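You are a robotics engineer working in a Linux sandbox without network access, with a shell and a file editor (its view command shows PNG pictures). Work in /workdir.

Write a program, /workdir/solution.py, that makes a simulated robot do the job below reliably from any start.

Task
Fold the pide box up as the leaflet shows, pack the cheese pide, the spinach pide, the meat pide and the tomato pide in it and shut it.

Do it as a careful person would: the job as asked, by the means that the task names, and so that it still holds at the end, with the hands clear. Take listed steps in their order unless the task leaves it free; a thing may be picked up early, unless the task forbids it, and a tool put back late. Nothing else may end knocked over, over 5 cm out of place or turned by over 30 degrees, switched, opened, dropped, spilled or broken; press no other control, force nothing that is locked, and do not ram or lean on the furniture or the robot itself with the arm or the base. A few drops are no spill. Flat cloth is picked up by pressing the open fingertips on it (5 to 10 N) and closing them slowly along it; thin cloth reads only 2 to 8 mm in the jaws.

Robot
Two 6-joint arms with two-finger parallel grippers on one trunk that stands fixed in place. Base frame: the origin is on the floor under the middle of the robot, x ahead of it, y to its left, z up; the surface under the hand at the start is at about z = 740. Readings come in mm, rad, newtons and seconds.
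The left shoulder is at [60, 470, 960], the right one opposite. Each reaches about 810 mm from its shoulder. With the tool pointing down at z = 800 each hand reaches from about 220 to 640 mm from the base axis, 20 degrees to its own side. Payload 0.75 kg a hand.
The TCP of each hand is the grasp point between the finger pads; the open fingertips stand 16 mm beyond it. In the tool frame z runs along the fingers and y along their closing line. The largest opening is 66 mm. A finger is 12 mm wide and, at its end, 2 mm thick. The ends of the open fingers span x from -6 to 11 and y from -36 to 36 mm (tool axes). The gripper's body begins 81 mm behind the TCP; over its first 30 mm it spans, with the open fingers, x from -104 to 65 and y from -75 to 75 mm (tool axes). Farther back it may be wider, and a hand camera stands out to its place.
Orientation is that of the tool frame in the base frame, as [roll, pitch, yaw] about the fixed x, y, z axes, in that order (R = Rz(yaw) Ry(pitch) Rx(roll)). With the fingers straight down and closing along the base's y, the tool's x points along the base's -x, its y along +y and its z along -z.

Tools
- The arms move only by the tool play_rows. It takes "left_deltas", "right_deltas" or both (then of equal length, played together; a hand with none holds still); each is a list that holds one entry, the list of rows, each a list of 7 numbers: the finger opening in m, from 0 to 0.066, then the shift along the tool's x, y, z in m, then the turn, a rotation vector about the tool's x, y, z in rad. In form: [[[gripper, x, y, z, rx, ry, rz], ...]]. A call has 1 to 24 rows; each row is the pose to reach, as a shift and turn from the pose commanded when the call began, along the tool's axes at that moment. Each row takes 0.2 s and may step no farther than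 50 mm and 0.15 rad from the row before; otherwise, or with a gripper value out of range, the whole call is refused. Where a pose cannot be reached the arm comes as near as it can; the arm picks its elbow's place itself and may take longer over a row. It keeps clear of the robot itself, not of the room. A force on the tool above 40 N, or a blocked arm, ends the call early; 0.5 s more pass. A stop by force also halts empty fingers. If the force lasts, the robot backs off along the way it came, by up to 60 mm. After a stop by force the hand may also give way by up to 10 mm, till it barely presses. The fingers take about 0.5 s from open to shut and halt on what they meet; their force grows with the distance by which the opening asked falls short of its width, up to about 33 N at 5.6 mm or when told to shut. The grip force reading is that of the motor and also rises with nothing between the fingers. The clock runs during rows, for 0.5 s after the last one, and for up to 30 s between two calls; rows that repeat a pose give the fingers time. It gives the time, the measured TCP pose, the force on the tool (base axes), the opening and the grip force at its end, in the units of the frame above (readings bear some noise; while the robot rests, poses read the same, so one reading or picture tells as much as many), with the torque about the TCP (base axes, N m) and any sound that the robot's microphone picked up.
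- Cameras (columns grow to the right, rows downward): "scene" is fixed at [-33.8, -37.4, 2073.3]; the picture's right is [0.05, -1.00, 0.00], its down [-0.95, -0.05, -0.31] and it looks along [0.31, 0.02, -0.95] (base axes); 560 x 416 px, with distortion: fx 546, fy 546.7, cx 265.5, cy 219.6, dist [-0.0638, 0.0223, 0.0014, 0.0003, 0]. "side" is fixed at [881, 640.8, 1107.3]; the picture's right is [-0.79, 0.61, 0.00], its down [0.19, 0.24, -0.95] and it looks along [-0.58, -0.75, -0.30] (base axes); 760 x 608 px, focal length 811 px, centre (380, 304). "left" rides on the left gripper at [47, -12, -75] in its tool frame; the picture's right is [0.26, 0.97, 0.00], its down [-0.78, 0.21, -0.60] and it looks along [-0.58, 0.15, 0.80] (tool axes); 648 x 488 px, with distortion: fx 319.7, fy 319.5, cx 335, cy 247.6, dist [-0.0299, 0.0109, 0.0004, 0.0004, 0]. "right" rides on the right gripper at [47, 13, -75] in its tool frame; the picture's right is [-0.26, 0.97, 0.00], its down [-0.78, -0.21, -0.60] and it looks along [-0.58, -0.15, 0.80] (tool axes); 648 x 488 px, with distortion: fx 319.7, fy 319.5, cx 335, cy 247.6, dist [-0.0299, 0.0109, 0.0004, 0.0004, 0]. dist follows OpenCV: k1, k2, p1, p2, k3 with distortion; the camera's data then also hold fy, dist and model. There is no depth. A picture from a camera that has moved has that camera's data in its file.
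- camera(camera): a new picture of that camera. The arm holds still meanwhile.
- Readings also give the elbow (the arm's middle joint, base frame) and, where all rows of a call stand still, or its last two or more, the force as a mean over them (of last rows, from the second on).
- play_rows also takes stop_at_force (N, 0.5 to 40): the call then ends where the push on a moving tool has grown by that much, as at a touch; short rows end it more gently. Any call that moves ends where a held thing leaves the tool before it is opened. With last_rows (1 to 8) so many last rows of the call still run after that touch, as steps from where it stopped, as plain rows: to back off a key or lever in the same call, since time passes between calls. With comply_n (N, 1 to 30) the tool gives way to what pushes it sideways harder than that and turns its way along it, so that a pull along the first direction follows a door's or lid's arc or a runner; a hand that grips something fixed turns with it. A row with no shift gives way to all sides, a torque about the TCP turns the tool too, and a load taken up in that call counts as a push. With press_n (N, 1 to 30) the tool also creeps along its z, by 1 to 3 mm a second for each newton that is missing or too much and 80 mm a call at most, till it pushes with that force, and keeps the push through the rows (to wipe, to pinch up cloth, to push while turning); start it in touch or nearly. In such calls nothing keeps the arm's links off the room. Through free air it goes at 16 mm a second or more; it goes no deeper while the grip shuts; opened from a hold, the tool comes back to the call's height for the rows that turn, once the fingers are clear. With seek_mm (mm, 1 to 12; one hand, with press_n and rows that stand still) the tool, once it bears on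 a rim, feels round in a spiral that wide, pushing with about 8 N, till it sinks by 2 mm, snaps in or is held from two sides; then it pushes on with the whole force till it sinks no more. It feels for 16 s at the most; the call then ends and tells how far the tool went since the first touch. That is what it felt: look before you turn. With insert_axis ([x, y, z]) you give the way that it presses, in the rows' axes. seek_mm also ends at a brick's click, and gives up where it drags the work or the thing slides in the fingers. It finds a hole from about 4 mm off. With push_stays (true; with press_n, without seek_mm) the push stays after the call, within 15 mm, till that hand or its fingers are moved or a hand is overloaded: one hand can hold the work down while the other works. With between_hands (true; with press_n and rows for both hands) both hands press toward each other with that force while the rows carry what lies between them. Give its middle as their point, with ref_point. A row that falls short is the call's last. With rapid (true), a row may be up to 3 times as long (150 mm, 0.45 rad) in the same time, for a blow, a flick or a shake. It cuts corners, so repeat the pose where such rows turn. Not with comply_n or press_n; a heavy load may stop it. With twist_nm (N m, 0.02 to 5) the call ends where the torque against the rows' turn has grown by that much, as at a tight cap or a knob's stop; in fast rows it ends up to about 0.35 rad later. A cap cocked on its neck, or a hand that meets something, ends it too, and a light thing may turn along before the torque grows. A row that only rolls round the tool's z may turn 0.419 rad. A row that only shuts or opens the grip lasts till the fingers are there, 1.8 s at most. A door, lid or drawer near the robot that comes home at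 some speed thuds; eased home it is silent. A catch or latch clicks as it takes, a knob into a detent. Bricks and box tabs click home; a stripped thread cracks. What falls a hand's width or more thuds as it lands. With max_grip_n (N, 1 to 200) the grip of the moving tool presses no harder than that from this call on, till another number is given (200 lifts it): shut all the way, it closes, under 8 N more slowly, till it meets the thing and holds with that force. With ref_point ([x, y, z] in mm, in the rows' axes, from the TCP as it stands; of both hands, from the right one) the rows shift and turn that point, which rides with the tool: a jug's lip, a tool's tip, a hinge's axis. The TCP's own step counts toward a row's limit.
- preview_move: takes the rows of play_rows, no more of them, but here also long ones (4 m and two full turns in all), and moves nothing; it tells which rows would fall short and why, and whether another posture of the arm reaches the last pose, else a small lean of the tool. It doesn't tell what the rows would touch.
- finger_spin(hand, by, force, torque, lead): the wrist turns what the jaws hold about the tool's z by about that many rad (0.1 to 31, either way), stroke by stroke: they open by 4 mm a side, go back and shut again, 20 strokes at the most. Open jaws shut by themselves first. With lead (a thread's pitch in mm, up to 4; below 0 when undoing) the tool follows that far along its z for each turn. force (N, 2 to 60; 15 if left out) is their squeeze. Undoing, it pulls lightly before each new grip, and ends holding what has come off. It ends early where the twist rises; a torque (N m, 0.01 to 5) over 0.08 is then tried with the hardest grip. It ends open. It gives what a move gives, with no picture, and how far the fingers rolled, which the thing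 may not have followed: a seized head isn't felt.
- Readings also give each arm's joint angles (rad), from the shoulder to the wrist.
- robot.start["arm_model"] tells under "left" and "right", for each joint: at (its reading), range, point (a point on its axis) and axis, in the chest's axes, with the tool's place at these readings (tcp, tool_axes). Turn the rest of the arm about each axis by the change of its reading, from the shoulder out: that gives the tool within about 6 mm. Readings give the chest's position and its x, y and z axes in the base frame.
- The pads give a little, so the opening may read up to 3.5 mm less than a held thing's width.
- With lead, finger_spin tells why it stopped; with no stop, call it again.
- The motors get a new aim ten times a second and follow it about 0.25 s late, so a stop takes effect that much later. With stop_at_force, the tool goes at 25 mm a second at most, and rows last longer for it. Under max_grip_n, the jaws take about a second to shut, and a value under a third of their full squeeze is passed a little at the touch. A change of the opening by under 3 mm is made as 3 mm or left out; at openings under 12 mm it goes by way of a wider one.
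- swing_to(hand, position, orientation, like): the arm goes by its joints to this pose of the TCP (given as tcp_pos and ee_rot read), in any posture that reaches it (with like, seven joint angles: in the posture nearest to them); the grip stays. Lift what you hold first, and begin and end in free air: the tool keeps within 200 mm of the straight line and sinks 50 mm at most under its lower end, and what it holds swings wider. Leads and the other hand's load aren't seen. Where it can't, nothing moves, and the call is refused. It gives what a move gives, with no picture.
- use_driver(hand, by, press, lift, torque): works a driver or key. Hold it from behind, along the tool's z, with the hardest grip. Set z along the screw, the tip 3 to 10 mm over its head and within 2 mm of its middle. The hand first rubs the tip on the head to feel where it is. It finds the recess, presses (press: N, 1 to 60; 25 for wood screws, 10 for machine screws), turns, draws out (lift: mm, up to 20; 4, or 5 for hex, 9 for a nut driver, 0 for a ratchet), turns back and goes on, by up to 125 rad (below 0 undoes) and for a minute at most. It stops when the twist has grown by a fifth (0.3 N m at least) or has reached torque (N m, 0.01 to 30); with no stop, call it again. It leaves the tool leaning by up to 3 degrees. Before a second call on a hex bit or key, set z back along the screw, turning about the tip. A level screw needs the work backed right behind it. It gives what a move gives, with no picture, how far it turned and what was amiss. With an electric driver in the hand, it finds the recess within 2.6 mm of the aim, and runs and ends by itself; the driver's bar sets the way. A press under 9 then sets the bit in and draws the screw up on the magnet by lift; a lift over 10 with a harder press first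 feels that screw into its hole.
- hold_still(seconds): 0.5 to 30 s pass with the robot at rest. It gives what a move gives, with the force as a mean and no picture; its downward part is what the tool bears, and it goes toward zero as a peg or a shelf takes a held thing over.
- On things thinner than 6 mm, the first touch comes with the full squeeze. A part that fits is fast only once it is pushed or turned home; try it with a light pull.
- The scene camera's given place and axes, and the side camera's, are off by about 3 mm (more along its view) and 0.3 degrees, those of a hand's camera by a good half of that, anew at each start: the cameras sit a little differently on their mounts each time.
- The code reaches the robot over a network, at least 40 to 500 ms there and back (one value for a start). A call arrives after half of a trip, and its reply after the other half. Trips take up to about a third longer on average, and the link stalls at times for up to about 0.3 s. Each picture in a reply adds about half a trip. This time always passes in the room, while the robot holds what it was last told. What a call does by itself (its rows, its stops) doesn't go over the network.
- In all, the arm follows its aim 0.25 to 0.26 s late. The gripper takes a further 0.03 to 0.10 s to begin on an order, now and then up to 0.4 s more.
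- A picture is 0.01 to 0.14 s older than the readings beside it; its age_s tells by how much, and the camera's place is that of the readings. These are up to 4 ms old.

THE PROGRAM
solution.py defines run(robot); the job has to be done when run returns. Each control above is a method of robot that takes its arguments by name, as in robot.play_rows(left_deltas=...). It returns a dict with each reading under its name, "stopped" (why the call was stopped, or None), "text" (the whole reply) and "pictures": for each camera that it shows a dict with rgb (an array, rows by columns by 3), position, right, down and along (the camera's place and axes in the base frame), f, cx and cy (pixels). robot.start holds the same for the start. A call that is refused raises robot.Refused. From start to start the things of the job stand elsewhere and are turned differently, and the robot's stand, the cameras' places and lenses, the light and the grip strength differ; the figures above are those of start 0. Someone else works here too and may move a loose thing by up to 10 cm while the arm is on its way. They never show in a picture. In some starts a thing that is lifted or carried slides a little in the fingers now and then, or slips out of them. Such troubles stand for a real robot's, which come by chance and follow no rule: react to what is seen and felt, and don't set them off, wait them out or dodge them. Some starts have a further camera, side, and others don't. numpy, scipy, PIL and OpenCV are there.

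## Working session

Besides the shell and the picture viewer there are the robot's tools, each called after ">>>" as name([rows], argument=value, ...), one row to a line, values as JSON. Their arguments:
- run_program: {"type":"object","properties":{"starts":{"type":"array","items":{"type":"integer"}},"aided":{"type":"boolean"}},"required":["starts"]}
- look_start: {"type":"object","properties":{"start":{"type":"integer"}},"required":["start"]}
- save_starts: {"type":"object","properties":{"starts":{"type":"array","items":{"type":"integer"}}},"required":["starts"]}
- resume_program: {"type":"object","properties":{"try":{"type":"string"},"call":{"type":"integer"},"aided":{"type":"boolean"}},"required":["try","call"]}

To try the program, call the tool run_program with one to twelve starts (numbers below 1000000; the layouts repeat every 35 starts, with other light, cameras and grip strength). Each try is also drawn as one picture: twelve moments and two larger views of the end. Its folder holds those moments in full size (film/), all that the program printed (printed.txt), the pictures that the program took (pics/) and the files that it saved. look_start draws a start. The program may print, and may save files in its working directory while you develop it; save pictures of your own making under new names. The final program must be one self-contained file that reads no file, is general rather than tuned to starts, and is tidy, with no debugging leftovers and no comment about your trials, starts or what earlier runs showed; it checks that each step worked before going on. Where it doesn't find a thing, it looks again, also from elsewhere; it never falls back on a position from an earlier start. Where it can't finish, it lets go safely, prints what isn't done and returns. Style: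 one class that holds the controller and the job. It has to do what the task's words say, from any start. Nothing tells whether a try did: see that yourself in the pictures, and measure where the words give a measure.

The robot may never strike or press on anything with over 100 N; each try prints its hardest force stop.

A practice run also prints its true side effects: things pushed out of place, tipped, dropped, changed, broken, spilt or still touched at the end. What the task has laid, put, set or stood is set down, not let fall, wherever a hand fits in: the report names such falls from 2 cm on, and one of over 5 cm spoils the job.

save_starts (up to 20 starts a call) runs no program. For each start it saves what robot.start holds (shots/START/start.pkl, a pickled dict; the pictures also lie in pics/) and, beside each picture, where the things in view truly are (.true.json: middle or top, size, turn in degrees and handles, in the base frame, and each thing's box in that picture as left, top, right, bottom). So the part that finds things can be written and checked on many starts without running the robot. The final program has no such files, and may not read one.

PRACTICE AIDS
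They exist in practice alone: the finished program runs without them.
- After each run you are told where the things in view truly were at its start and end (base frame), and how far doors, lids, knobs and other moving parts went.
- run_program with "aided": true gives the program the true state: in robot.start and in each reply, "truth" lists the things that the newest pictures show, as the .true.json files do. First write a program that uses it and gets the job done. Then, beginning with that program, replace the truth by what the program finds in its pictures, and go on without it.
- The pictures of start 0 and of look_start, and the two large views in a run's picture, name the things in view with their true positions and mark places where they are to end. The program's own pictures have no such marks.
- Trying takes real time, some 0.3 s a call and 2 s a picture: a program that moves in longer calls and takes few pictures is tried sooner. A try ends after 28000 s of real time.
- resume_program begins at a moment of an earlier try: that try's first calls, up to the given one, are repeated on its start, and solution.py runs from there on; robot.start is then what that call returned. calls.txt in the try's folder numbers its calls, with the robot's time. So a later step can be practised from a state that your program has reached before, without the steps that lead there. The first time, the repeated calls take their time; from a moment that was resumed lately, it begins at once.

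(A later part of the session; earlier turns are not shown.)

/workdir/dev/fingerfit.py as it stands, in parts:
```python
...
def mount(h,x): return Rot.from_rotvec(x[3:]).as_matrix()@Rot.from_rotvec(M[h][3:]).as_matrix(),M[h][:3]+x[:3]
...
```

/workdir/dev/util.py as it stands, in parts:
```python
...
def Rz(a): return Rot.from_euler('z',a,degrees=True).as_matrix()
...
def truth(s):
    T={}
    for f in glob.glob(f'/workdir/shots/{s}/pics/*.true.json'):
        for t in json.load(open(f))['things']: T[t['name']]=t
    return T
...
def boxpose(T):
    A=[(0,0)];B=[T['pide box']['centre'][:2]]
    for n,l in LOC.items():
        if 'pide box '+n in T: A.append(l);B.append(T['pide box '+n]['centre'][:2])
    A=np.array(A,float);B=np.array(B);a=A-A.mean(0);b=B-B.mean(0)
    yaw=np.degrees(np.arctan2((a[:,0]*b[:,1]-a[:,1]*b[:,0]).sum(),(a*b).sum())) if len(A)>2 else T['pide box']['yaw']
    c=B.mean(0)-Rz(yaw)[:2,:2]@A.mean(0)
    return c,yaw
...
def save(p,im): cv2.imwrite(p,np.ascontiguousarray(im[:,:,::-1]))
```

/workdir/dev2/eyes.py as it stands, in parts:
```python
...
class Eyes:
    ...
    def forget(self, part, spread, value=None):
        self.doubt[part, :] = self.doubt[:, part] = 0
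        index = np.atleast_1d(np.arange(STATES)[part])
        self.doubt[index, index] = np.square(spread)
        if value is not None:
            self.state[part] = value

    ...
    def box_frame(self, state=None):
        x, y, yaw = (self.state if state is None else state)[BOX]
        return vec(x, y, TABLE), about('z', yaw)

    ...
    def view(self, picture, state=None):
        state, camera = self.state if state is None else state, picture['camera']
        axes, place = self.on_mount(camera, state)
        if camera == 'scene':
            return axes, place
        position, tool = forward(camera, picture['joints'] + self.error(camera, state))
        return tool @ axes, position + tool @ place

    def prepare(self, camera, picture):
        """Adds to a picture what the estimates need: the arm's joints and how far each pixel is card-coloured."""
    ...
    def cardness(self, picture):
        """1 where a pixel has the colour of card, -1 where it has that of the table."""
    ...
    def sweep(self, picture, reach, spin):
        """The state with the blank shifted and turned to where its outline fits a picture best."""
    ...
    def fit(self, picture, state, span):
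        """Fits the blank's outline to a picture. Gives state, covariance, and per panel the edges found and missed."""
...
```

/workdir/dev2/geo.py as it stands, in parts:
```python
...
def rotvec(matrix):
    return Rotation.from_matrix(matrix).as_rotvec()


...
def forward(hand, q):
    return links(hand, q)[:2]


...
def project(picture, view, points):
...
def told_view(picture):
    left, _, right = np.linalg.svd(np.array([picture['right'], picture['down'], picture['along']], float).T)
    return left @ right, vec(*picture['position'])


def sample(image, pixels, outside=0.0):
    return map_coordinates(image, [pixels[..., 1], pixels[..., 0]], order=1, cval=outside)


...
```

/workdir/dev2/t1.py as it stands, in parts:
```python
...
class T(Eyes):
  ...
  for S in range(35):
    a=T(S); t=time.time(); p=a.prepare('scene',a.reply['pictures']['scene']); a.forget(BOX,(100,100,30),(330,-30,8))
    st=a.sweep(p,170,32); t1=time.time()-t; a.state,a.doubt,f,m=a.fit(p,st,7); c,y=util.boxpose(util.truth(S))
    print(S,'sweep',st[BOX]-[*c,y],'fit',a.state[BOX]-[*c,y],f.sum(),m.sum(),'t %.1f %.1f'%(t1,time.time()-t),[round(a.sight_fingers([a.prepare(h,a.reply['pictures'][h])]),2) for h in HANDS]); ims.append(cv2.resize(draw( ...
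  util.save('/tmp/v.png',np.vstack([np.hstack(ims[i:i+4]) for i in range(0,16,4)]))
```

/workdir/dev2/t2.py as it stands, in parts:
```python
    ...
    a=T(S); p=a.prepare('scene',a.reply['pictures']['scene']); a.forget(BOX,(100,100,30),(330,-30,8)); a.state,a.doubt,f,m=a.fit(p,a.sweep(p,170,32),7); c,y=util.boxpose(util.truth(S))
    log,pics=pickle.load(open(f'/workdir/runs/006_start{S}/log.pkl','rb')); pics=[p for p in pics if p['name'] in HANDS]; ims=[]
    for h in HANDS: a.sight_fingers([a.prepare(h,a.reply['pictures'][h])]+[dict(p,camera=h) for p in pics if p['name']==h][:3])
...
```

```bash
cd /workdir; python3 -c "
import json
for t in json.load(open('shots/25/pics/000_scene.true.json'))['things']: print(t)
" | cut -c1-300 | head -30; cat runs/032_start25/out.txt | cut -c1-220 | head -50; ls runs/032_start25
```

```text
{'name': 'pide box', 'centre': [354.0, -22.0, 741.0], 'size': [223.0, 173.0, 3.0], 'yaw': 13.0, 'tilt': 0, 'foot_top_z': [740.0, 743.0], 'box': [203, 228, 317, 352]}
{'name': 'cheese pide', 'centre': [562.0, -204.0, 763.0], 'size': [124.0, 42.0, 22.0], 'yaw': 90.0, 'tilt': 0, 'foot_top_z': [752.0, 774.0], 'box': [379, 283, 409, 312]}
{'name': 'pide box inside', 'top': [353.0, -21.0, 743.0], 'size': [196.0, 136.0], 'yaw': 13.0}
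{'name': 'spinach pide', 'centre': [569.0, -50.0, 762.0], 'size': [124.0, 42.0, 21.0], 'yaw': 85.0, 'tilt': 0, 'foot_top_z': [752.0, 773.0], 'box': [328, 215, 361, 260]}
{'name': 'meat pide', 'centre': [576.0, 103.0, 762.0], 'size': [124.0, 42.0, 21.0], 'yaw': 89.0, 'tilt': 0, 'foot_top_z': [752.0, 773.0], 'box': [287, 169, 321, 208]}
{'name': 'tomato pide', 'centre': [584.0, 257.0, 763.0], 'size': [124.0, 42.0, 21.0], 'yaw': 84.0, 'tilt': 0, 'foot_top_z': [752.0, 773.0], 'box': [252, 123, 280, 162]}
{'name': 'pide box wall top', 'centre': [385.0, -157.0, 741.0], 'moves': 'turns', 'axis': [-0.97, -0.23, 0.0], 'pivot': [385.0, -153.0, 741.0], 'now': -0.0, 'shut_open': [90.0, 0.0], 'box': [283, 313, 322, 367]}
{'name': 'pide box inner wall', 'centre': [392.0, -183.0, 741.0], 'handles': [[395.0, -198.0, 741.0]], 'moves': 'turns', 'axis': [-0.97, -0.23, 0.0], 'pivot': [386.0, -160.0, 741.0], 'now': -0.0, 'shut_open': [90.0, 0.0], 'box': [285, 318, 328, 380]}
{'name': 'pide box front wall', 'centre': [379.0, -130.0, 741.0], 'moves': 'turns', 'axis': [-0.97, -0.23, 0.0], 'pivot': [374.0, -107.0, 741.0], 'now': -0.0, 'shut_open': [90.0, 0.0], 'box': [265, 273, 330, 367]}
{'name': 'pide box left front ear', 'centre': [248.0, -163.0, 741.0], 'handles': [[262.0, -183.0, 741.0]], 'moves': 'turns', 'axis': [-0.97, -0.23, 0.0], 'pivot': [240.0, -134.0, 741.0], 'now': -0.0, 'shut_open': [90.0, 0.0], 'box': [250, 353, 284, 382]}
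{'name': 'pide box right front ear', 'centre': [511.0, -101.0, 741.0], 'handles': [[512.0, -124.0, 741.0]], 'moves': 'turns', 'axis': [-0.97, -0.23, 0.0], 'pivot': [505.0, -72.0, 741.0], 'now': -0.0, 'shut_open': [90.0, 0.0], 'box': [324, 257, 351, 275]}
{'name': 'pide box left side', 'centre': [222.0, -53.0, 741.0], 'moves': 'turns', 'axis': [-0.23, 0.97, 0.0], 'pivot': [245.0, -48.0, 741.0], 'now': 0.0, 'shut_open': [90.0, 0.0], 'box': [191, 304, 263, 369]}
{'name': 'pide box back wall', 'centre': [328.0, 86.0, 741.0], 'moves': 'turns', 'axis': [0.97, 0.23, 0.0], 'pivot': [334.0, 62.0, 741.0], 'now': -0.0, 'shut_open': [90.0, 0.0], 'box': [187, 216, 264, 302]}
{'name': 'pide box right side', 'centre': [486.0, 9.0, 741.0], 'moves': 'turns', 'axis': [0.23, -0.97, 0.0], 'pivot': [462.0, 3.0, 741.0], 'now': 0.0, 'shut_open': [90.0, 0.0], 'box': [266, 213, 335, 264]}
{'name': 'pide box lid', 'centre': [304.0, 188.0, 741.0], 'moves': 'turns', 'axis': [0.97, 0.23, 0.0], 'pivot': [323.0, 109.0, 741.0], 'now': 0.0, 'shut_open': [90.0, 0.0], 'box': [137, 183, 247, 288]}
{'name': 'pide box right back ear', 'centre': [460.0, 116.0, 741.0], 'handles': [[452.0, 135.0, 741.0]], 'moves': 'turns', 'axis': [0.97, 0.23, 0.0], 'pivot': [467.0, 90.0, 741.0], 'now': 0.0, 'shut_open': [90.0, 0.0], 'box': [248, 205, 277, 228]}
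[3 6s]  left tip [-10.13 109.97   4.81] err [-0.09  0.04  1.01] F [-1.46 -1.39 10.21] gap 0.0 17.8
[3 6s]  right tip [-12.48 -90.43   1.54] err [-2.39 -0.45 -2.23] F [-0.73  0.29  6.3 ] gap 0.0 18.8
[5 9s] dragged box ([330.0, -60.0, 741.0], 7.0, 0) {}
[5 9s]    fit [329.79 -59.94] 7.4 12 0.5
[7 11s] dragged box ([329.0, -61.0, 742.0], 7.0, 0) {}
[7 11s]    fit [329.07 -60.98] 7.2 12 0.6
[7 11s] MARK dragged 7
[10 16s] holds left tip [-28.6    8.17   6.02] err [ 1.34 -1.73  2.21] F [ 0.75 -1.1  12.1 ] gap 0.0 17.6
[13 20s]  right tip [ 131.18 -145.59    7.28] err [ 0.24  0.26 -0.93] F [-3.09 -1.99  0.04] gap 65.5 0.1
[14 22s] outer right tip [ 130.87 -145.16    0.04] err [-0.14  0.59 -0.18] F [ 0.89 -0.22 16.41] gap 65.3 0.1
[15 23s] inner right tip [130.24 -80.61   0.03] err [-0.52  0.81 -2.88] F [-3.6  -1.3   9.98] gap 65.5 0.1
[16 24s] level right tip [130.57 -80.49   2.85] err [-0.14  1.08 -0.13] F [ 2.79  2.68 21.29] gap 65.1 0.0
[16 24s] phi 0.20542191564241086 outer above table 0.2880923147034764 dz -3.000842269801165
[17 26s] squeezed right tip [130.42 -80.73   3.03] err [-0.36  0.49  0.08] F [-7.29 -3.13 17.  ] gap 56.4 0.1
[18 28s] 36 right tip [129.2  -81.02   3.51] err [-1.41 -0.96 -1.26] F [-9.07 -7.41 17.86] gap 54.5 0.0
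[19 28s]  box ([329.0, -61.0, 741.0], 7.0, 0) {}
[20 31s] released right tip [129.98 -80.92   3.57] err [-1.02 -0.84 -1.14] F [7.31 4.31 9.26] gap 64.9 0.1
[21 31s]  box ([329.0, -61.0, 741.0], 7.0, 0) {}
[21 31s] MARK prised 21
[24 37s] before right front ear right tip [ 143.63 -142.33   13.97] err [ 6.89  1.45 11.81] F [-1.93  0.32  0.17] gap 44.9 0.0
[25 40s] pinched right tip [ 133.02 -110.89   30.38] err [-2.78 -1.08 -7.31] F [-2.63 -1.12  0.29] gap 0.0 19.4
[26 45s] 85 right tip [  65.71 -112.99   19.7 ] err [-5.56 -1.15 -3.85] F [-3.03 -1.9  -1.21] gap 0.0 18.9
[27 45s]  box ([329.0, -61.0, 741.0], 7.0, 0) {}
[28 49s] 136 right tip [  99.57 -133.53   20.  ] err [ 1.34 -0.19  5.7 ] F [-0.67  0.6  -0.38] gap 0.0 19.1
[29 49s]  box ([329.0, -61.0, 741.0], 7.0, 0) {}
[31 57s] 162 right tip [101.03 -33.09  34.6 ] err [ 2.99  0.77 13.07] F [-6.51 -4.52  0.73] gap 0.0 19.3
[32 57s]  box ([329.0, -61.0, 741.0], 7.0, 0) {}
[34 61s] raised box ([329.0, -61.0, 741.0], 7.0, 0) {}
[34 61s]    fit [329.3  -61.26] 7.2 12 0.4
[34 61s] MARK raisedright side 34
[35 63s] MARK far 35
[38 69s] wall right tip [125.14 -37.94  32.12] err [3.29 1.63 2.4 ] F [-3.17 -2.14  0.96] gap 0.0 19.2
[41 72s] carried box ([329.0, -61.0, 741.0], 7.0, 0) {}
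[41 72s]    fit [329.23 -60.89] 7.2 11 0.6
[41 72s] MARK carried 41
[44 76s] holds left tip [31.84  8.89  5.88] err [ 1.78 -1.03  2.09] F [ 1.47 -0.69 10.7 ] gap 0.0 17.7
[47 82s]  right tip [-127.77 -140.98   10.62] err [2.77 4.62 1.7 ] F [-1.99 -0.9  -0.63] gap 66.0 0.0
[48 84s] outer right tip [-127.7  -141.04    4.85] err [2.92 4.57 3.88] F [-1.56 -3.55 18.1 ] gap 66.0 0.1
[49 85s] inner right tip [-127.42  -76.26    5.4 ] err [3.41 4.62 0.05] F [-0.68  0.94  7.17] gap 65.8 0.0
[50 86s] level right tip [-127.48  -76.24    4.56] err [ 3.3   4.59 -0.68] F [4.46 5.52 9.34] gap 66.0 0.0
[50 86s] phi 1.1291424668457655 outer above table 0.7510289446724983 dz -2.3351038940805147
[51 87s] squeezed right tip [-128.32  -78.09    4.41] err [ 2.75  2.2  -0.52] F [ 0.09 -1.81 12.22] gap 58.0 0.1
[52 90s] 36 right tip [-128.82  -77.82    5.16] err [ 1.58  2.35 -0.94] F [-4.32 -3.78  9.23] gap 54.3 0.1
[53 90s]  box ([330.0, -62.0, 741.0], 7.0, 0) {}
[54 93s] released right tip [-128.19  -78.23    4.69] err [ 2.71  1.65 -1.81] F [ 1.25  6.14 11.23] gap 65.1 0.0
[55 93s]  box ([330.0, -62.0, 741.0], 7.0, 0) {}
[55 93s] MARK prised2 55
[58 99s] before left front ear right tip [-131.73 -140.65    6.95] err [3.89 4.1  3.36] F [-1.51  0.54 -1.45] gap 45.1 0.1
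[59 102s] pinched right tip [-137.94 -111.49   39.61] err [-1.66 -0.48  0.08] F [-0.7  -0.35 -1.01] gap 0.0 16.2
[60 107s] 85 right tip [ -65.94 -103.36   31.16] err [3.91 8.5  9.38] F [-2.39 -2.12 -0.75] gap 0.0 16.6
calls.txt
film
film.png
log.pkl
marks.pkl
out.txt
pics
printed.txt
solution.py
```

```bash
cd /workdir/dev2; python3 t1.py | cut -c1-150
```

```text
0 sweep [ 2.3 -3.1  0.3] fit [ 3.6 -2.2  0.3] 146 0 t 3.0 3.1 [np.float64(0.09), np.float64(0.11)]
1 sweep [0.7 4.1 0.9] fit [0.7 1.7 0.3] 212 0 t 2.9 3.0 [np.float64(0.09), np.float64(0.15)]
2 sweep [ 4.8  6.  -0.4] fit [ 7.9  6.8 -0.2] 198 0 t 2.8 2.9 [np.float64(0.07), np.float64(0.37)]
3 sweep [ 2.1 -3.  -1.3] fit [ 8.  -1.5 -0.2] 177 0 t 3.0 3.0 [np.float64(0.11), np.float64(0.14)]
4 sweep [-0.6 -1.2 -0.7] fit [ 0.8 -2.9 -0.3] 201 0 t 3.2 3.3 [np.float64(0.08), np.float64(0.1)]
5 sweep [-1.   1.9  0.2] fit [ 0.   1.4 -0.2] 250 0 t 3.1 3.1 [np.float64(0.07), np.float64(0.1)]
6 sweep [0.7 7.1 0.1] fit [1.2 6.4 0.4] 252 0 t 3.3 3.4 [np.float64(0.1), np.float64(0.09)]
7 sweep [-9.2 -5.3 -0.2] fit [-1.6  0.3  0.2] 237 1 t 3.2 3.2 [np.float64(0.1), np.float64(0.12)]
8 sweep [-2.9  1.8  1.2] fit [-1.3  3.3  0.4] 142 0 t 3.1 3.2 [np.float64(0.1), np.float64(0.14)]
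9 sweep [2.  8.6 0.6] fit [3.2 6.7 0.3] 179 0 t 3.3 3.4 [np.float64(0.1), np.float64(0.08)]
10 sweep [-4.9 -4.8 -0.8] fit [-3.6  2.3  0.1] 272 0 t 3.1 3.1 [np.float64(0.07), np.float64(0.11)]
11 sweep [-4.5 -0.1  0.4] fit [-5.2 -0.   0.1] 248 0 t 3.1 3.1 [np.float64(0.1), np.float64(0.15)]
12 sweep [-8.4 -5.7  1. ] fit [-4.2 -7.6  0.4] 234 0 t 3.0 3.1 [np.float64(0.08), np.float64(0.16)]
13 sweep [ 1.  -3.8 -0.8] fit [0.3 2.3 0.2] 269 10 t 3.2 3.2 [np.float64(0.1), np.float64(0.17)]
14 sweep [5.1 5.9 0.5] fit [8.3 2.7 0.2] 285 0 t 2.9 2.9 [np.float64(0.08), np.float64(0.09)]
15 sweep [ 7.4 -3.1  0.3] fit [-1.7  2.5  0.2] 293 0 t 2.8 2.9 [np.float64(0.1), np.float64(0.12)]
16 sweep [-3.1  4.7  0.5] fit [-1.9  4.2  0. ] 177 1 t 3.0 3.1 [np.float64(0.06), np.float64(0.12)]
17 sweep [ 2.3  5.  -0.4] fit [ 1.2 10.  -0.2] 266 9 t 3.0 3.0 [np.float64(0.09), np.float64(0.14)]
18 sweep [-9.1 -7.2 -0.1] fit [-7.6 -1.7 -0.1] 220 2 t 2.8 2.8 [np.float64(0.08), np.float64(0.11)]
19 sweep [-1.9  6.4 -0. ] fit [0.9 8.4 0.1] 157 0 t 2.8 2.8 [np.float64(0.09), np.float64(0.09)]
20 sweep [ 1.1 10.3  0.8] fit [1.2 4.3 0.5] 274 18 t 3.0 3.1 [np.float64(0.08), np.float64(0.31)]
21 sweep [ 0.8 -7.3  0.8] fit [-0.7 -6.4 -0. ] 219 0 t 3.1 3.1 [np.float64(0.08), np.float64(0.1)]
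22 sweep [-1.2  2.7  0.3] fit [ 0.5  7.9 -0.2] 204 11 t 2.8 2.8 [np.float64(0.09), np.float64(0.1)]
23 sweep [-13.1   4.8  -0.8] fit [-11.7   6.6  -0.2] 203 0 t 2.9 3.0 [np.float64(0.09), np.float64(0.13)]
24 sweep [ 3.8 -0.5  0.1] fit [ 5.5 -4.  -0. ] 124 0 t 2.8 2.8 [np.float64(0.08), np.float64(0.18)]
25 sweep [ 9.3 -4.7  0.6] fit [ 5.3 -1.9  0.1] 196 2 t 3.0 3.0 [np.float64(0.11), np.float64(0.09)]
26 sweep [ 4.   0.1 -0.5] fit [5.6 1.  0.2] 169 0 t 3.0 3.0 [np.float64(0.1), np.float64(0.21)]
27 sweep [3.9 5.1 0. ] fit [5.1 4.6 0. ] 175 0 t 2.7 2.8 [np.float64(0.1), np.float64(0.09)]
28 sweep [0.2 0.9 0.4] fit [1.6 4.7 0.1] 265 0 t 2.9 3.0 [np.float64(0.05), np.float64(0.11)]
29 sweep [6.1 2.  0.5] fit [ 7.6  2.7 -0. ] 256 8 t 2.8 2.8 [np.float64(0.07), np.float64(0.1)]
30 sweep [ 3.6 -5.1  0.2] fit [ 5.  -2.8  0.2] 315 5 t 2.7 2.7 [np.float64(0.09), np.float64(0.1)]
31 sweep [ 1.  -2.4 -0.5] fit [ 0.7 -1.  -0.4] 176 0 t 2.6 2.7 [np.float64(0.07), np.float64(0.1)]
32 sweep [ 7.2  1.1 -0.4] fit [6.9 2.3 0.2] 150 0 t 2.7 2.7 [np.float64(0.09), np.float64(0.07)]
33 sweep [-3.5 -3.  -0.2] fit [-1.5 -1.5 -0.1] 274 0 t 2.6 2.7 [np.float64(0.11), np.float64(0.09)]
34 sweep [-3.8  1.2 -0.3] fit [-3.  0. -0.] 203 6 t 2.7 2.8 [np.float64(0.12), np.float64(0.11)]
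```

```bash
cd /workdir/dev2; cat > t3.py <<'E'
from t1 import *
S=int(sys.argv[1]); hh=sys.argv[2]
a=T(S); p=a.prepare('scene',a.reply['pictures']['scene']); a.forget(BOX,(100,100,30),(330,-30,8)); a.state,a.doubt,f,m=a.fit(p,a.sweep(p,170,32),7); c,y=util.boxpose(util.truth(S))
log,pics=pickle.load(open(f'/workdir/runs/006_start{S}/log.pkl','rb')); pics=[p for p in pics if p['name']==hh]; ims=[]
for p in pics[:6]:
    a.q=p['q']; a.gap=p['gap']; p=a.prepare(hh,p); k=a.cardness(p)
    w=np.clip((p['warmth']+0.5)*255,0,255).astype(np.uint8); print(np.percentile(p['warmth'][p['light']>0],[1,5,25,50,75,95]).round(2).tolist(), np.percentile(p['light'][p['light']>0],[5,50,95]))
    ims.append(cv2.resize(np.hstack([p['rgb'],cv2.applyColorMap(w,cv2.COLORMAP_JET)[:,:,::-1],np.uint8(k*127+128)[...,None].repeat(3,2)]),(810,203),interpolation=cv2.INTER_AREA))
util.save('/tmp/v.png',np.vstack([np.hstack(ims[i:i+2]) for i in range(0,6,2)]))
E
python3 t3.py 17 left
```

```text
[-0.14, -0.07, 0.04, 0.17, 0.18, 0.23] [ 68.7  98.2 180.4]
[-0.15, -0.14, 0.01, 0.17, 0.19, 0.24] [ 60.8  96.2 183.3]
[-0.15, -0.14, 0.01, 0.17, 0.18, 0.23] [ 66.6 102.5 193.5]
[-0.14, -0.12, 0.04, 0.17, 0.18, 0.25] [ 41.5  90.9 166.1]
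[-0.15, -0.14, 0.03, 0.17, 0.18, 0.24] [ 51.9  94.1 179.5]
[-0.15, -0.14, 0.03, 0.17, 0.18, 0.24] [ 54.6  99.4 190. ]
```

View /tmp/v.png

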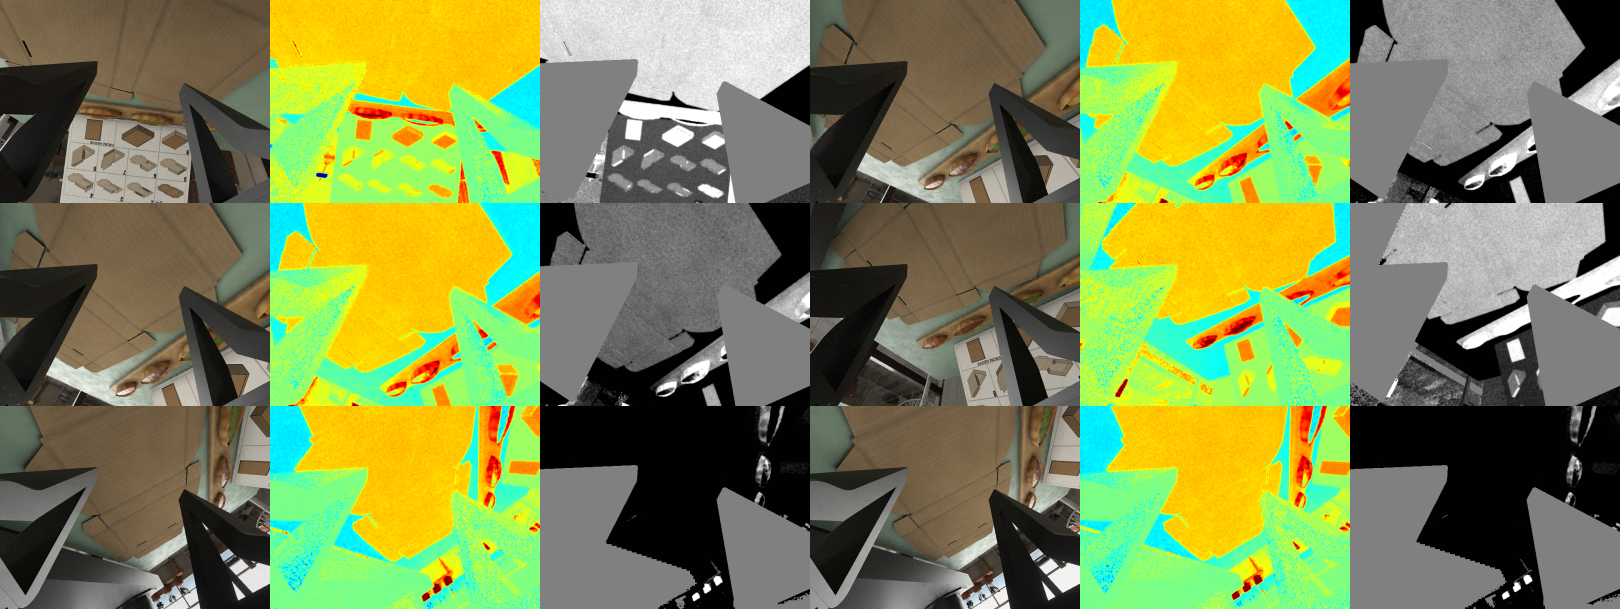

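```bash
cd /workdir/dev2; cat > t4.py <<'E'
from t1 import *
np.set_printoptions(precision=2)
rows=[]
for S in range(35):
    a=T(S); c,y=util.boxpose(util.truth(S)); a.state[BOX]=[*c,y]; o,B=a.box_frame(); r=[]
    for cam in ('scene','left','right'):
        p=a.prepare(cam,a.reply['pictures'][cam]); v=a.view(p)
        g=np.stack(np.meshgrid(np.arange(190,470,6),np.arange(-400,400,6),TABLE),-1).reshape(-1,3); l=(g-o)@B
        card=(abs(l[:,0])<90)&(l[:,1]>-150)&(l[:,1]<280); tab=(abs(l[:,0])>185)|(l[:,1]<-215)|(l[:,1]>365)
        px=project(p,v,g); w=sample(p['warmth'],px,np.nan); li=sample(p['light'],px)
        for m in (card,tab):
            m=m&(li>15)&np.isfinite(w); r+=list(np.percentile(w[m],[15,50,85])) if m.sum()>30 else [np.nan]*3
    rows.append(r)
rows=np.array(rows).reshape(35,3,2,3)
for i,cam in enumerate(('scene','left','right')):
    print(cam,'card',np.sort(rows[:,i,0,1])); print('   table',np.sort(rows[:,i,1,1])); print('   diff',np.sort(rows[:,i,0,1]-rows[:,i,1,1]))
    print('   spread card',np.sort(rows[:,i,0,2]-rows[:,i,0,0])[-12:],'table',np.sort(rows[:,i,1,2]-rows[:,i,1,0])[-12:])
E
python3 t4.py
```

```text
scene card [0.09 0.1  0.11 0.13 0.14 0.14 0.15 0.16 0.16 0.17 0.18 0.18 0.18 0.18 0.18 0.19 0.19 0.19 0.19 0.19 0.2  0.2  0.21 0.21 0.21 0.21 0.21 0.21 0.22 0.22 0.22 0.22 0.23 0.24 0.24]
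   table [-0.22 -0.19 -0.18 -0.16 -0.15 -0.15 -0.14 -0.14 -0.13 -0.13 -0.12 -0.11 -0.11 -0.11 -0.1  -0.1  -0.1  -0.09 -0.09 -0.09 -0.09 -0.09 -0.09 -0.09 -0.08 -0.08 -0.08 -0.08 -0.07 -0.07 -0.07 -0.07 -0.06
 -0.05 -0.04]
   diff [0.27 0.27 0.27 0.28 0.28 0.28 0.28 0.28 0.28 0.28 0.28 0.29 0.29 0.29 0.29 0.29 0.29 0.29 0.29 0.29 0.3  0.3  0.3  0.3  0.3  0.3  0.3  0.3  0.3  0.3  0.3  0.31 0.31 0.31 0.31]
   spread card [0.02 0.02 0.02 0.02 0.02 0.02 0.02 0.02 0.02 0.02 0.02 0.03] table [0.02 0.03 0.03 0.03 0.03 0.04 0.04 0.04 0.05 0.1  0.12 0.13]
left card [0.14 0.15 0.16 0.16 0.16 0.16 0.16 0.17 0.17 0.18 0.18 0.19 0.2  0.21 0.21 0.21 0.21 0.21 0.22 0.23 0.23 0.24 0.24 0.24 0.24 0.25 0.26 0.35  nan  nan  nan  nan  nan  nan  nan]
   table [-0.17 -0.16 -0.15 -0.14 -0.14 -0.14 -0.13 -0.12 -0.11 -0.11 -0.11 -0.11 -0.11 -0.1  -0.1  -0.09 -0.09 -0.09 -0.08 -0.08 -0.08 -0.07 -0.07 -0.07 -0.05 -0.05 -0.04   nan   nan   nan   nan   nan   nan
   nan   nan]
   diff [0.28 0.29 0.29 0.29 0.29 0.29 0.29 0.29 0.3  0.3  0.3  0.3  0.3  0.31 0.31 0.31 0.31 0.31 0.31 0.31 0.31 0.31 0.31  nan  nan  nan  nan  nan  nan  nan  nan  nan  nan  nan  nan]
   spread card [0.02 0.02 0.02 0.02 0.29  nan  nan  nan  nan  nan  nan  nan] table [0.02 0.02 0.02 0.02  nan  nan  nan  nan  nan  nan  nan  nan]
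right card [0.11 0.13 0.14 0.15 0.16 0.17 0.17 0.18 0.18 0.18 0.18 0.18 0.18 0.18 0.19 0.19 0.2  0.2  0.2  0.2  0.21 0.21 0.21 0.21 0.22 0.22 0.22 0.24 0.24 0.28 0.28 0.29  nan  nan  nan]
   table [-0.24 -0.16 -0.15 -0.15 -0.14 -0.14 -0.12 -0.11 -0.11 -0.11 -0.11 -0.11 -0.1  -0.1  -0.1  -0.1  -0.09 -0.09 -0.09 -0.09 -0.08 -0.08 -0.08 -0.08 -0.07 -0.07 -0.07 -0.06 -0.06 -0.03 -0.03 -0.02 -0.01
  0.     nan]
   diff [0.27 0.27 0.27 0.27 0.28 0.28 0.28 0.28 0.28 0.28 0.28 0.28 0.28 0.28 0.28 0.28 0.28 0.29 0.29 0.29 0.29 0.29 0.29 0.29 0.29 0.29 0.29 0.3  0.3  0.3  0.3  0.31  nan  nan  nan]
   spread card [0.02 0.02 0.02 0.02 0.02 0.02 0.02 0.02 0.03  nan  nan  nan] table [0.02 0.02 0.02 0.02 0.02 0.02 0.02 0.02 0.02 0.03 0.04  nan]
```

```bash
cd /workdir/dev2; cat > t5.py <<'E'
import sys; sys.path.insert(0,'/workdir/dev')
import util,numpy as np
np.set_printoptions(precision=0,suppress=True,linewidth=200)
N=['cheese pide','spinach pide','meat pide','tomato pide']
for S in range(35):
    T=util.truth(S); P=np.array([T[n]['centre'][:2] for n in N if n in T]); k=np.polyfit(P[:,1],P[:,0],1); c,y=util.boxpose(T)
    print(S,'box',c,round(y),'edge@-250,0,250',np.polyval(k,[-250,0,250])-31,'y',P[:,1], 'x',P[:,0])
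T=util.truth(0)
c,y=util.boxpose(T)
for n,t in T.items():
    if 'handles' in t: print(n,(np.array(t['handles'])[:,:2]-c)@util.Rz(y)[:2,:2])
print([n for n in T])
E
python3 t5.py
```

```text
0 box [307. -75.] 21 edge@-250,0,250 [538. 535. 531.] y [ 227.   73.  -81. -235.] x [562. 565. 567. 569.]
1 box [287.  98.] 13 edge@-250,0,250 [489. 485. 481.] y [ 235.   81.  -73. -227.] x [512. 515. 517. 519.]
2 box [ 367. -123.] 7 edge@-250,0,250 [600. 605. 609.] y [ 230.   76.  -78. -232.] x [640. 637. 634. 632.]
3 box [325.  60.] 1 edge@-250,0,250 [550. 533. 517.] y [ 286.  132.  -21. -175.] x [545. 556. 566. 576.]
4 box [262. -35.] -2 edge@-250,0,250 [480. 486. 492.] y [ 203.   49. -105. -259.] x [522. 518. 515. 511.]
5 box [292. -11.] -13 edge@-250,0,250 [503. 504. 506.] y [ 264.  110.  -44. -197.] x [537. 536. 535. 534.]
6 box [ 383. -133.] 22 edge@-250,0,250 [593. 574. 554.] y [ 212.   58.  -96. -249.] x [588. 600. 612. 624.]
7 box [297.  -1.] 11 edge@-250,0,250 [487. 487. 486.] y [ 278.  124.  -30. -184.] x [517. 517. 518. 518.]
8 box [ 324. -119.] 16 edge@-250,0,250 [551. 541. 531.] y [ 244.   90.  -64. -218.] x [562. 568. 575. 581.]
9 box [331. -30.] 15 edge@-250,0,250 [546. 544. 543.] y [ 198.   44. -110. -264.] x [574. 575. 576. 577.]
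10 box [263. -67.] -14 edge@-250,0,250 [473. 485. 496.] y [ 271.  117.  -37. -191.] x [528. 521. 514. 507.]
11 box [301. -54.] 16 edge@-250,0,250 [500. 499. 498.] y [ 235.   81.  -73. -227.] x [529. 530. 530. 531.]
12 box [311.  27.] 30 edge@-250,0,250 [541. 528. 516.] y [ 225.   71.  -83. -237.] x [548. 556. 563. 571.]
13 box [ 278. -167.] -14 edge@-250,0,250 [499. 493. 486.] y [  75.  -79. -233. -387.] x [522. 525. 529. 533.]
14 box [364. -15.] 22 edge@-250,0,250 [591. 593. 595.] y [ 228.   74.  -80. -234.] x [626. 625. 623. 622.]
15 box [ 290. -111.] -4 edge@-250,0,250 [500. 497. 493.] y [ 196.   42. -112. -266.] x [525. 527. 529. 531.]
16 box [366.  52.] 32 edge@-250,0,250 [602. 600. 598.] y [-234.  -80.   74.  228.] x [633. 632. 630. 629.]
17 box [ 343. -158.] -12 edge@-250,0,250 [541. 543. 545.] y [ 172.   18. -136. -290.] x [576. 574. 573. 572.]
18 box [273.   7.] -14 edge@-250,0,250 [488. 487. 485.] y [ 233.   79.  -75. -229.] x [516. 517. 518. 519.]
19 box [299.  39.] 4 edge@-250,0,250 [530. 530. 530.] y [-157.   -3.  151.  305.] x [561. 561. 561. 561.]
20 box [374. -46.] 9 edge@-250,0,250 [546. 553. 559.] y [ 211.   57.  -97. -251.] x [589. 585. 581. 577.]
21 box [ 359. -170.] 3 edge@-250,0,250 [594. 584. 573.] y [ 103.  -51. -205. -359.] x [610. 617. 623. 630.]
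22 box [ 367. -108.] 9 edge@-250,0,250 [551. 534. 517.] y [ 296.  143.  -11. -165.] x [545. 555. 566. 576.]
23 box [298. -56.] -13 edge@-250,0,250 [542. 533. 525.] y [ 206.   52. -102. -256.] x [557. 563. 568. 573.]
24 box [287.  69.] 30 edge@-250,0,250 [469. 492. 515.] y [  99.  -54. -207. -361.] x [532. 518. 504. 489.]
25 box [354. -22.] 13 edge@-250,0,250 [529. 540. 552.] y [-204.  -50.  103.  257.] x [562. 569. 576. 584.]
26 box [335.  33.] 6 edge@-250,0,250 [548. 551. 553.] y [ 247.   93.  -61. -215.] x [584. 583. 581. 579.]
27 box [317. -50.] 9 edge@-250,0,250 [549. 543. 536.] y [ 306.  152.   -2. -156.] x [566. 570. 574. 578.]
28 box [342. -70.] 5 edge@-250,0,250 [541. 538. 536.] y [ 263.  109.  -45. -199.] x [567. 568. 570. 571.]
29 box [402.  -2.] 18 edge@-250,0,250 [608. 586. 564.] y [ 255.  102.  -52. -205.] x [594. 608. 621. 635.]
30 box [356. -85.] 2 edge@-250,0,250 [598. 579. 560.] y [ 227.   74.  -80. -234.] x [593. 605. 616. 628.]
31 box [305. -13.] -15 edge@-250,0,250 [551. 536. 521.] y [ 346.  192.   38. -115.] x [546. 555. 565. 574.]
32 box [299. 101.] -6 edge@-250,0,250 [548. 552. 555.] y [ 307.  153.   -1. -155.] x [587. 585. 583. 580.]
33 box [288. -69.] -5 edge@-250,0,250 [480. 487. 493.] y [ 158.    4. -150. -304.] x [522. 518. 514. 510.]
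34 box [346. 113.] -13 edge@-250,0,250 [523. 536. 549.] y [ 267.  113.  -40. -194.] x [581. 573. 565. 557.]
pide box right back ear [[131. 131.]]
pide box right lid wing [[139. 231.]]
pide box lid flap [[ -1. 330.]]
pide box left front ear [[-126. -135.]]
['pide box', 'cheese pide', 'pide box inside', 'spinach pide', 'meat pide', 'tomato pide', 'pide box right back ear', 'pide box right lid wing', 'pide box back wall', 'pide box lid', 'pide box right side', 'pide box left side', 'pide box front wall', 'pide box lid flap', 'pide box left front ear', 'pide box wall top']
```

```bash
cd /workdir/dev2; cat > t6.py <<'E'
from t1 import *
np.set_printoptions(precision=2)
a=T(25); log,pics=pickle.load(open('/workdir/runs/032_start25/log.pkl','rb'))
print({k:v for k,v in pics[0].items() if k not in('rgb','truth','q','tool','side')})
for p in pics:
    h=p['name']
    if h not in HANDS: continue
    ax,pl=told_view(p); R=ax@a.mount[h][0].T; P=pl-R@a.mount[h][1]; P0,R0=p['tool'][h]; P1,R1=forward(h,p['q'][h])
    print(h,p['n'],'pic-read',P-P0,rotvec(R@R0.T)*1000,'fk-read',P1-P0,rotvec(R1@R0.T)*1000)
print(a.reply['text'][:1500]); print(list(a.reply))
E
python3 t6.py; head -c 1500 ../runs/032_start25/calls.txt
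```

```text
{'position': array([270.3,  78.3, 839.8]), 'right': array([-0.48,  0.75, -0.46]), 'down': array([0.72, 0.64, 0.29]), 'along': array([ 0.51, -0.19, -0.84]), 'f': 319.7, 'cx': 335.0, 'cy': 247.6, 'fy': 319.5, 'dist': array([-0.03,  0.01,  0.  ,  0.  ,  0.  ]), 'model': 'radial', 'age_s': 0.117, 'name': 'left', 'gap': {'left': 0.0, 'right': 0.0}, 'n': 5}
left 5 pic-read [ 0.18 -0.21  0.27] [ 3.34  1.64 -2.33] fk-read [-0.13  0.14 -0.14] [ 0.51  1.81 -0.98]
right 19 pic-read [ 0.28 -0.24  0.91] [-0.92 -1.   -0.76] fk-read [-0.33 -0.42 -0.17] [-2.5   1.99 -0.6 ]
right 21 pic-read [0.21 0.1  0.55] [ 1.24 -1.42 -1.36] fk-read [-0.15 -0.1  -0.2 ] [-1.41 -0.22  1.27]
right 27 pic-read [0.51 0.87 0.16] [-0.82 -1.19 -0.53] fk-read [ 0.03 -0.28  0.32] [-2.43  0.76 -0.  ]
right 29 pic-read [0.66 1.59 0.84] [-0.17 -2.58  4.99] fk-read [ 0.48 -0.31 -0.05] [-3.   -1.31  0.32]
right 32 pic-read [-0.29  0.36 -0.16] [-0.49  0.97 -3.87] fk-read [0.08 0.22 0.05] [1.57 0.58 0.05]
right 34 pic-read [ 0.59 -0.47  0.65] [ 0.24  0.93 -2.19] fk-read [-0.27 -0.26 -0.42] [-0.9   0.73  1.  ]
right 41 pic-read [0.41 1.02 1.06] [ 2.23  1.44 -1.85] fk-read [-0.3   0.31  0.16] [-1.01 -1.12  1.49]
right 53 pic-read [-0.   -0.25  0.5 ] [-1.25 -0.55 -1.81] fk-read [ 0.25 -0.07 -0.18] [-0.07  1.01 -1.66]
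right 55 pic-read [0.15 0.02 0.21] [ 0.09 -0.57 -1.58] fk-read [-0.03 -0.02 -0.09] [-0.82  0.84 -0.13]
right 61 pic-read [-0.04 -0.28  0.03] [-1.97 -0.92  1.96] fk-read [-0.11 -0.24 -0.24] [-0.32  0.62  1.77]
right 63 pic-read [-1.05  0.35  0.7 ] [-1.77  2.75  0.48] fk-read [0.2  0.32 0.31] [ 1.2  -1.2  -0.68]
right 66 pic-read [0.59 0.95 0.37] [1.69 1.04 3.67] fk-read [ 0.22 -0.81 -0.61] [-1.9   1.53 -0.23]
right 68 pic-read [-0.03 -0.23  0.77] [ 0.4   1.05 -2.12] fk-read [-0.21  0.19 -0.09] [1.21 0.75 0.91]
time_s: 0.0
left_tcp_pos: [329.1, 131.2, 1058.7]
left_ee_rot: [3.131, -0.009, -3.141]
left_wrist_force: [-0.2, -0.5, 0.4]
left_torque: [-0.06, -0.05, -0.01]
left_finger_gap: 66.0
left_grasp_force: 0.0
left_joint angles: [0.899, 0.267, 0.0, 1.223, 0.002, 1.665, 0.899]
left_elbow: [145.1, 362.8, 1234.0]
right_tcp_pos: [385.1, -163.2, 986.3]
right_ee_rot: [-3.133, -0.009, 3.141]
right_wrist_force: [0.2, -0.3, 0.3]
right_torque: [-0.06, -0.01, 0.03]
right_finger_gap: 66.0
right_grasp_force: 0.1
right_joint angles: [0.757, 0.325, 0.0, 1.379, 0.0, 1.452, 0.756]
right_elbow: [170.9, -365.1, 1225.0]
chest position: [0.1, -0.0, 959.9]
chest axes: [[1.0, 0.0004, 0.0], [-0.0004, 1.0, 0.0], [0.0, 0.0, 1.0]]
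['stopped', 'text', 'time_s', 'left_tcp_pos', 'left_ee_rot', 'left_wrist_force', 'left_torque', 'left_finger_gap', 'left_grasp_force', 'left_joint angles', 'left_elbow', 'right_tcp_pos', 'right_ee_rot', 'right_wrist_force', 'right_torque', 'right_finger_gap', 'right_grasp_force', 'right_joint angles', 'right_elbow', 'chest position', 'chest axes', 'pictures', 'arm_model']
1 3.1 s play_rows
2 4.5 s play_rows
3 6.2 s play_rows
4 8.8 s play_rows
5 9.1 s camera
6 10.8 s play_rows
7 11.0 s camera
8 13.0 s play_rows
9 14.5 s play_rows
10 15.7 s play_rows
11 18.1 s play_rows
12 19.4 s play_rows
13 20.4 s play_rows
14 21.7 s play_rows
15 23.1 s play_rows
16 24.1 s play_rows
17 25.6 s play_rows
18 28.2 s play_rows
19 28.5 s camera
20 31.0 s play_rows
21 31.2 s camera
22 33.0 s play_rows
23 35.4 s play_rows
24 37.0 s play_rows
25 40.4 s play_rows
26 44.7 s play_rows
27 45.0 s camera
28 49.3 s play_rows
29 49.6 s camera
30 53.4 s play_rows
31 56.9 s play_rows
32 57.2 s camera
33 61.1 s play_rows
34 61.4 s camera
35 63.1 s play_rows
36 66.7 s play_rows
37 68.2 s play_rows
38 69.4 s play_rows
39 70.5 s play_rows
40 72.1 s play_rows
41 72.4 s camera
42 73.7 s play_rows
43 75.2 s play_rows
44 76.4 s play_rows
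45 79.8 s play_rows
46 81.2 s play_rows
47 82.1 s play_rows
48 83.5 s play_rows
49 84.9 s play_rows
50 85.8 s play_rows
51 87.4 s play_rows
52 90.0 s play_rows
53 90.3 s camera
54 92.8 s play_rows
55 93.0 s camera
56 94.7 s play_rows
57 97.2 s play_rows
58 98.8 s play_rows
59 102.2 s play_rows
60 106.6 s play_rows
61 106.8 s camera
62 111.1 s play_rows
63 111.4 s camera
64 115.2 s play_rows
65 118.9 s play_rows
66 119.1 s camera
67 123.2 s play_rows
68 123.5 s camera
```

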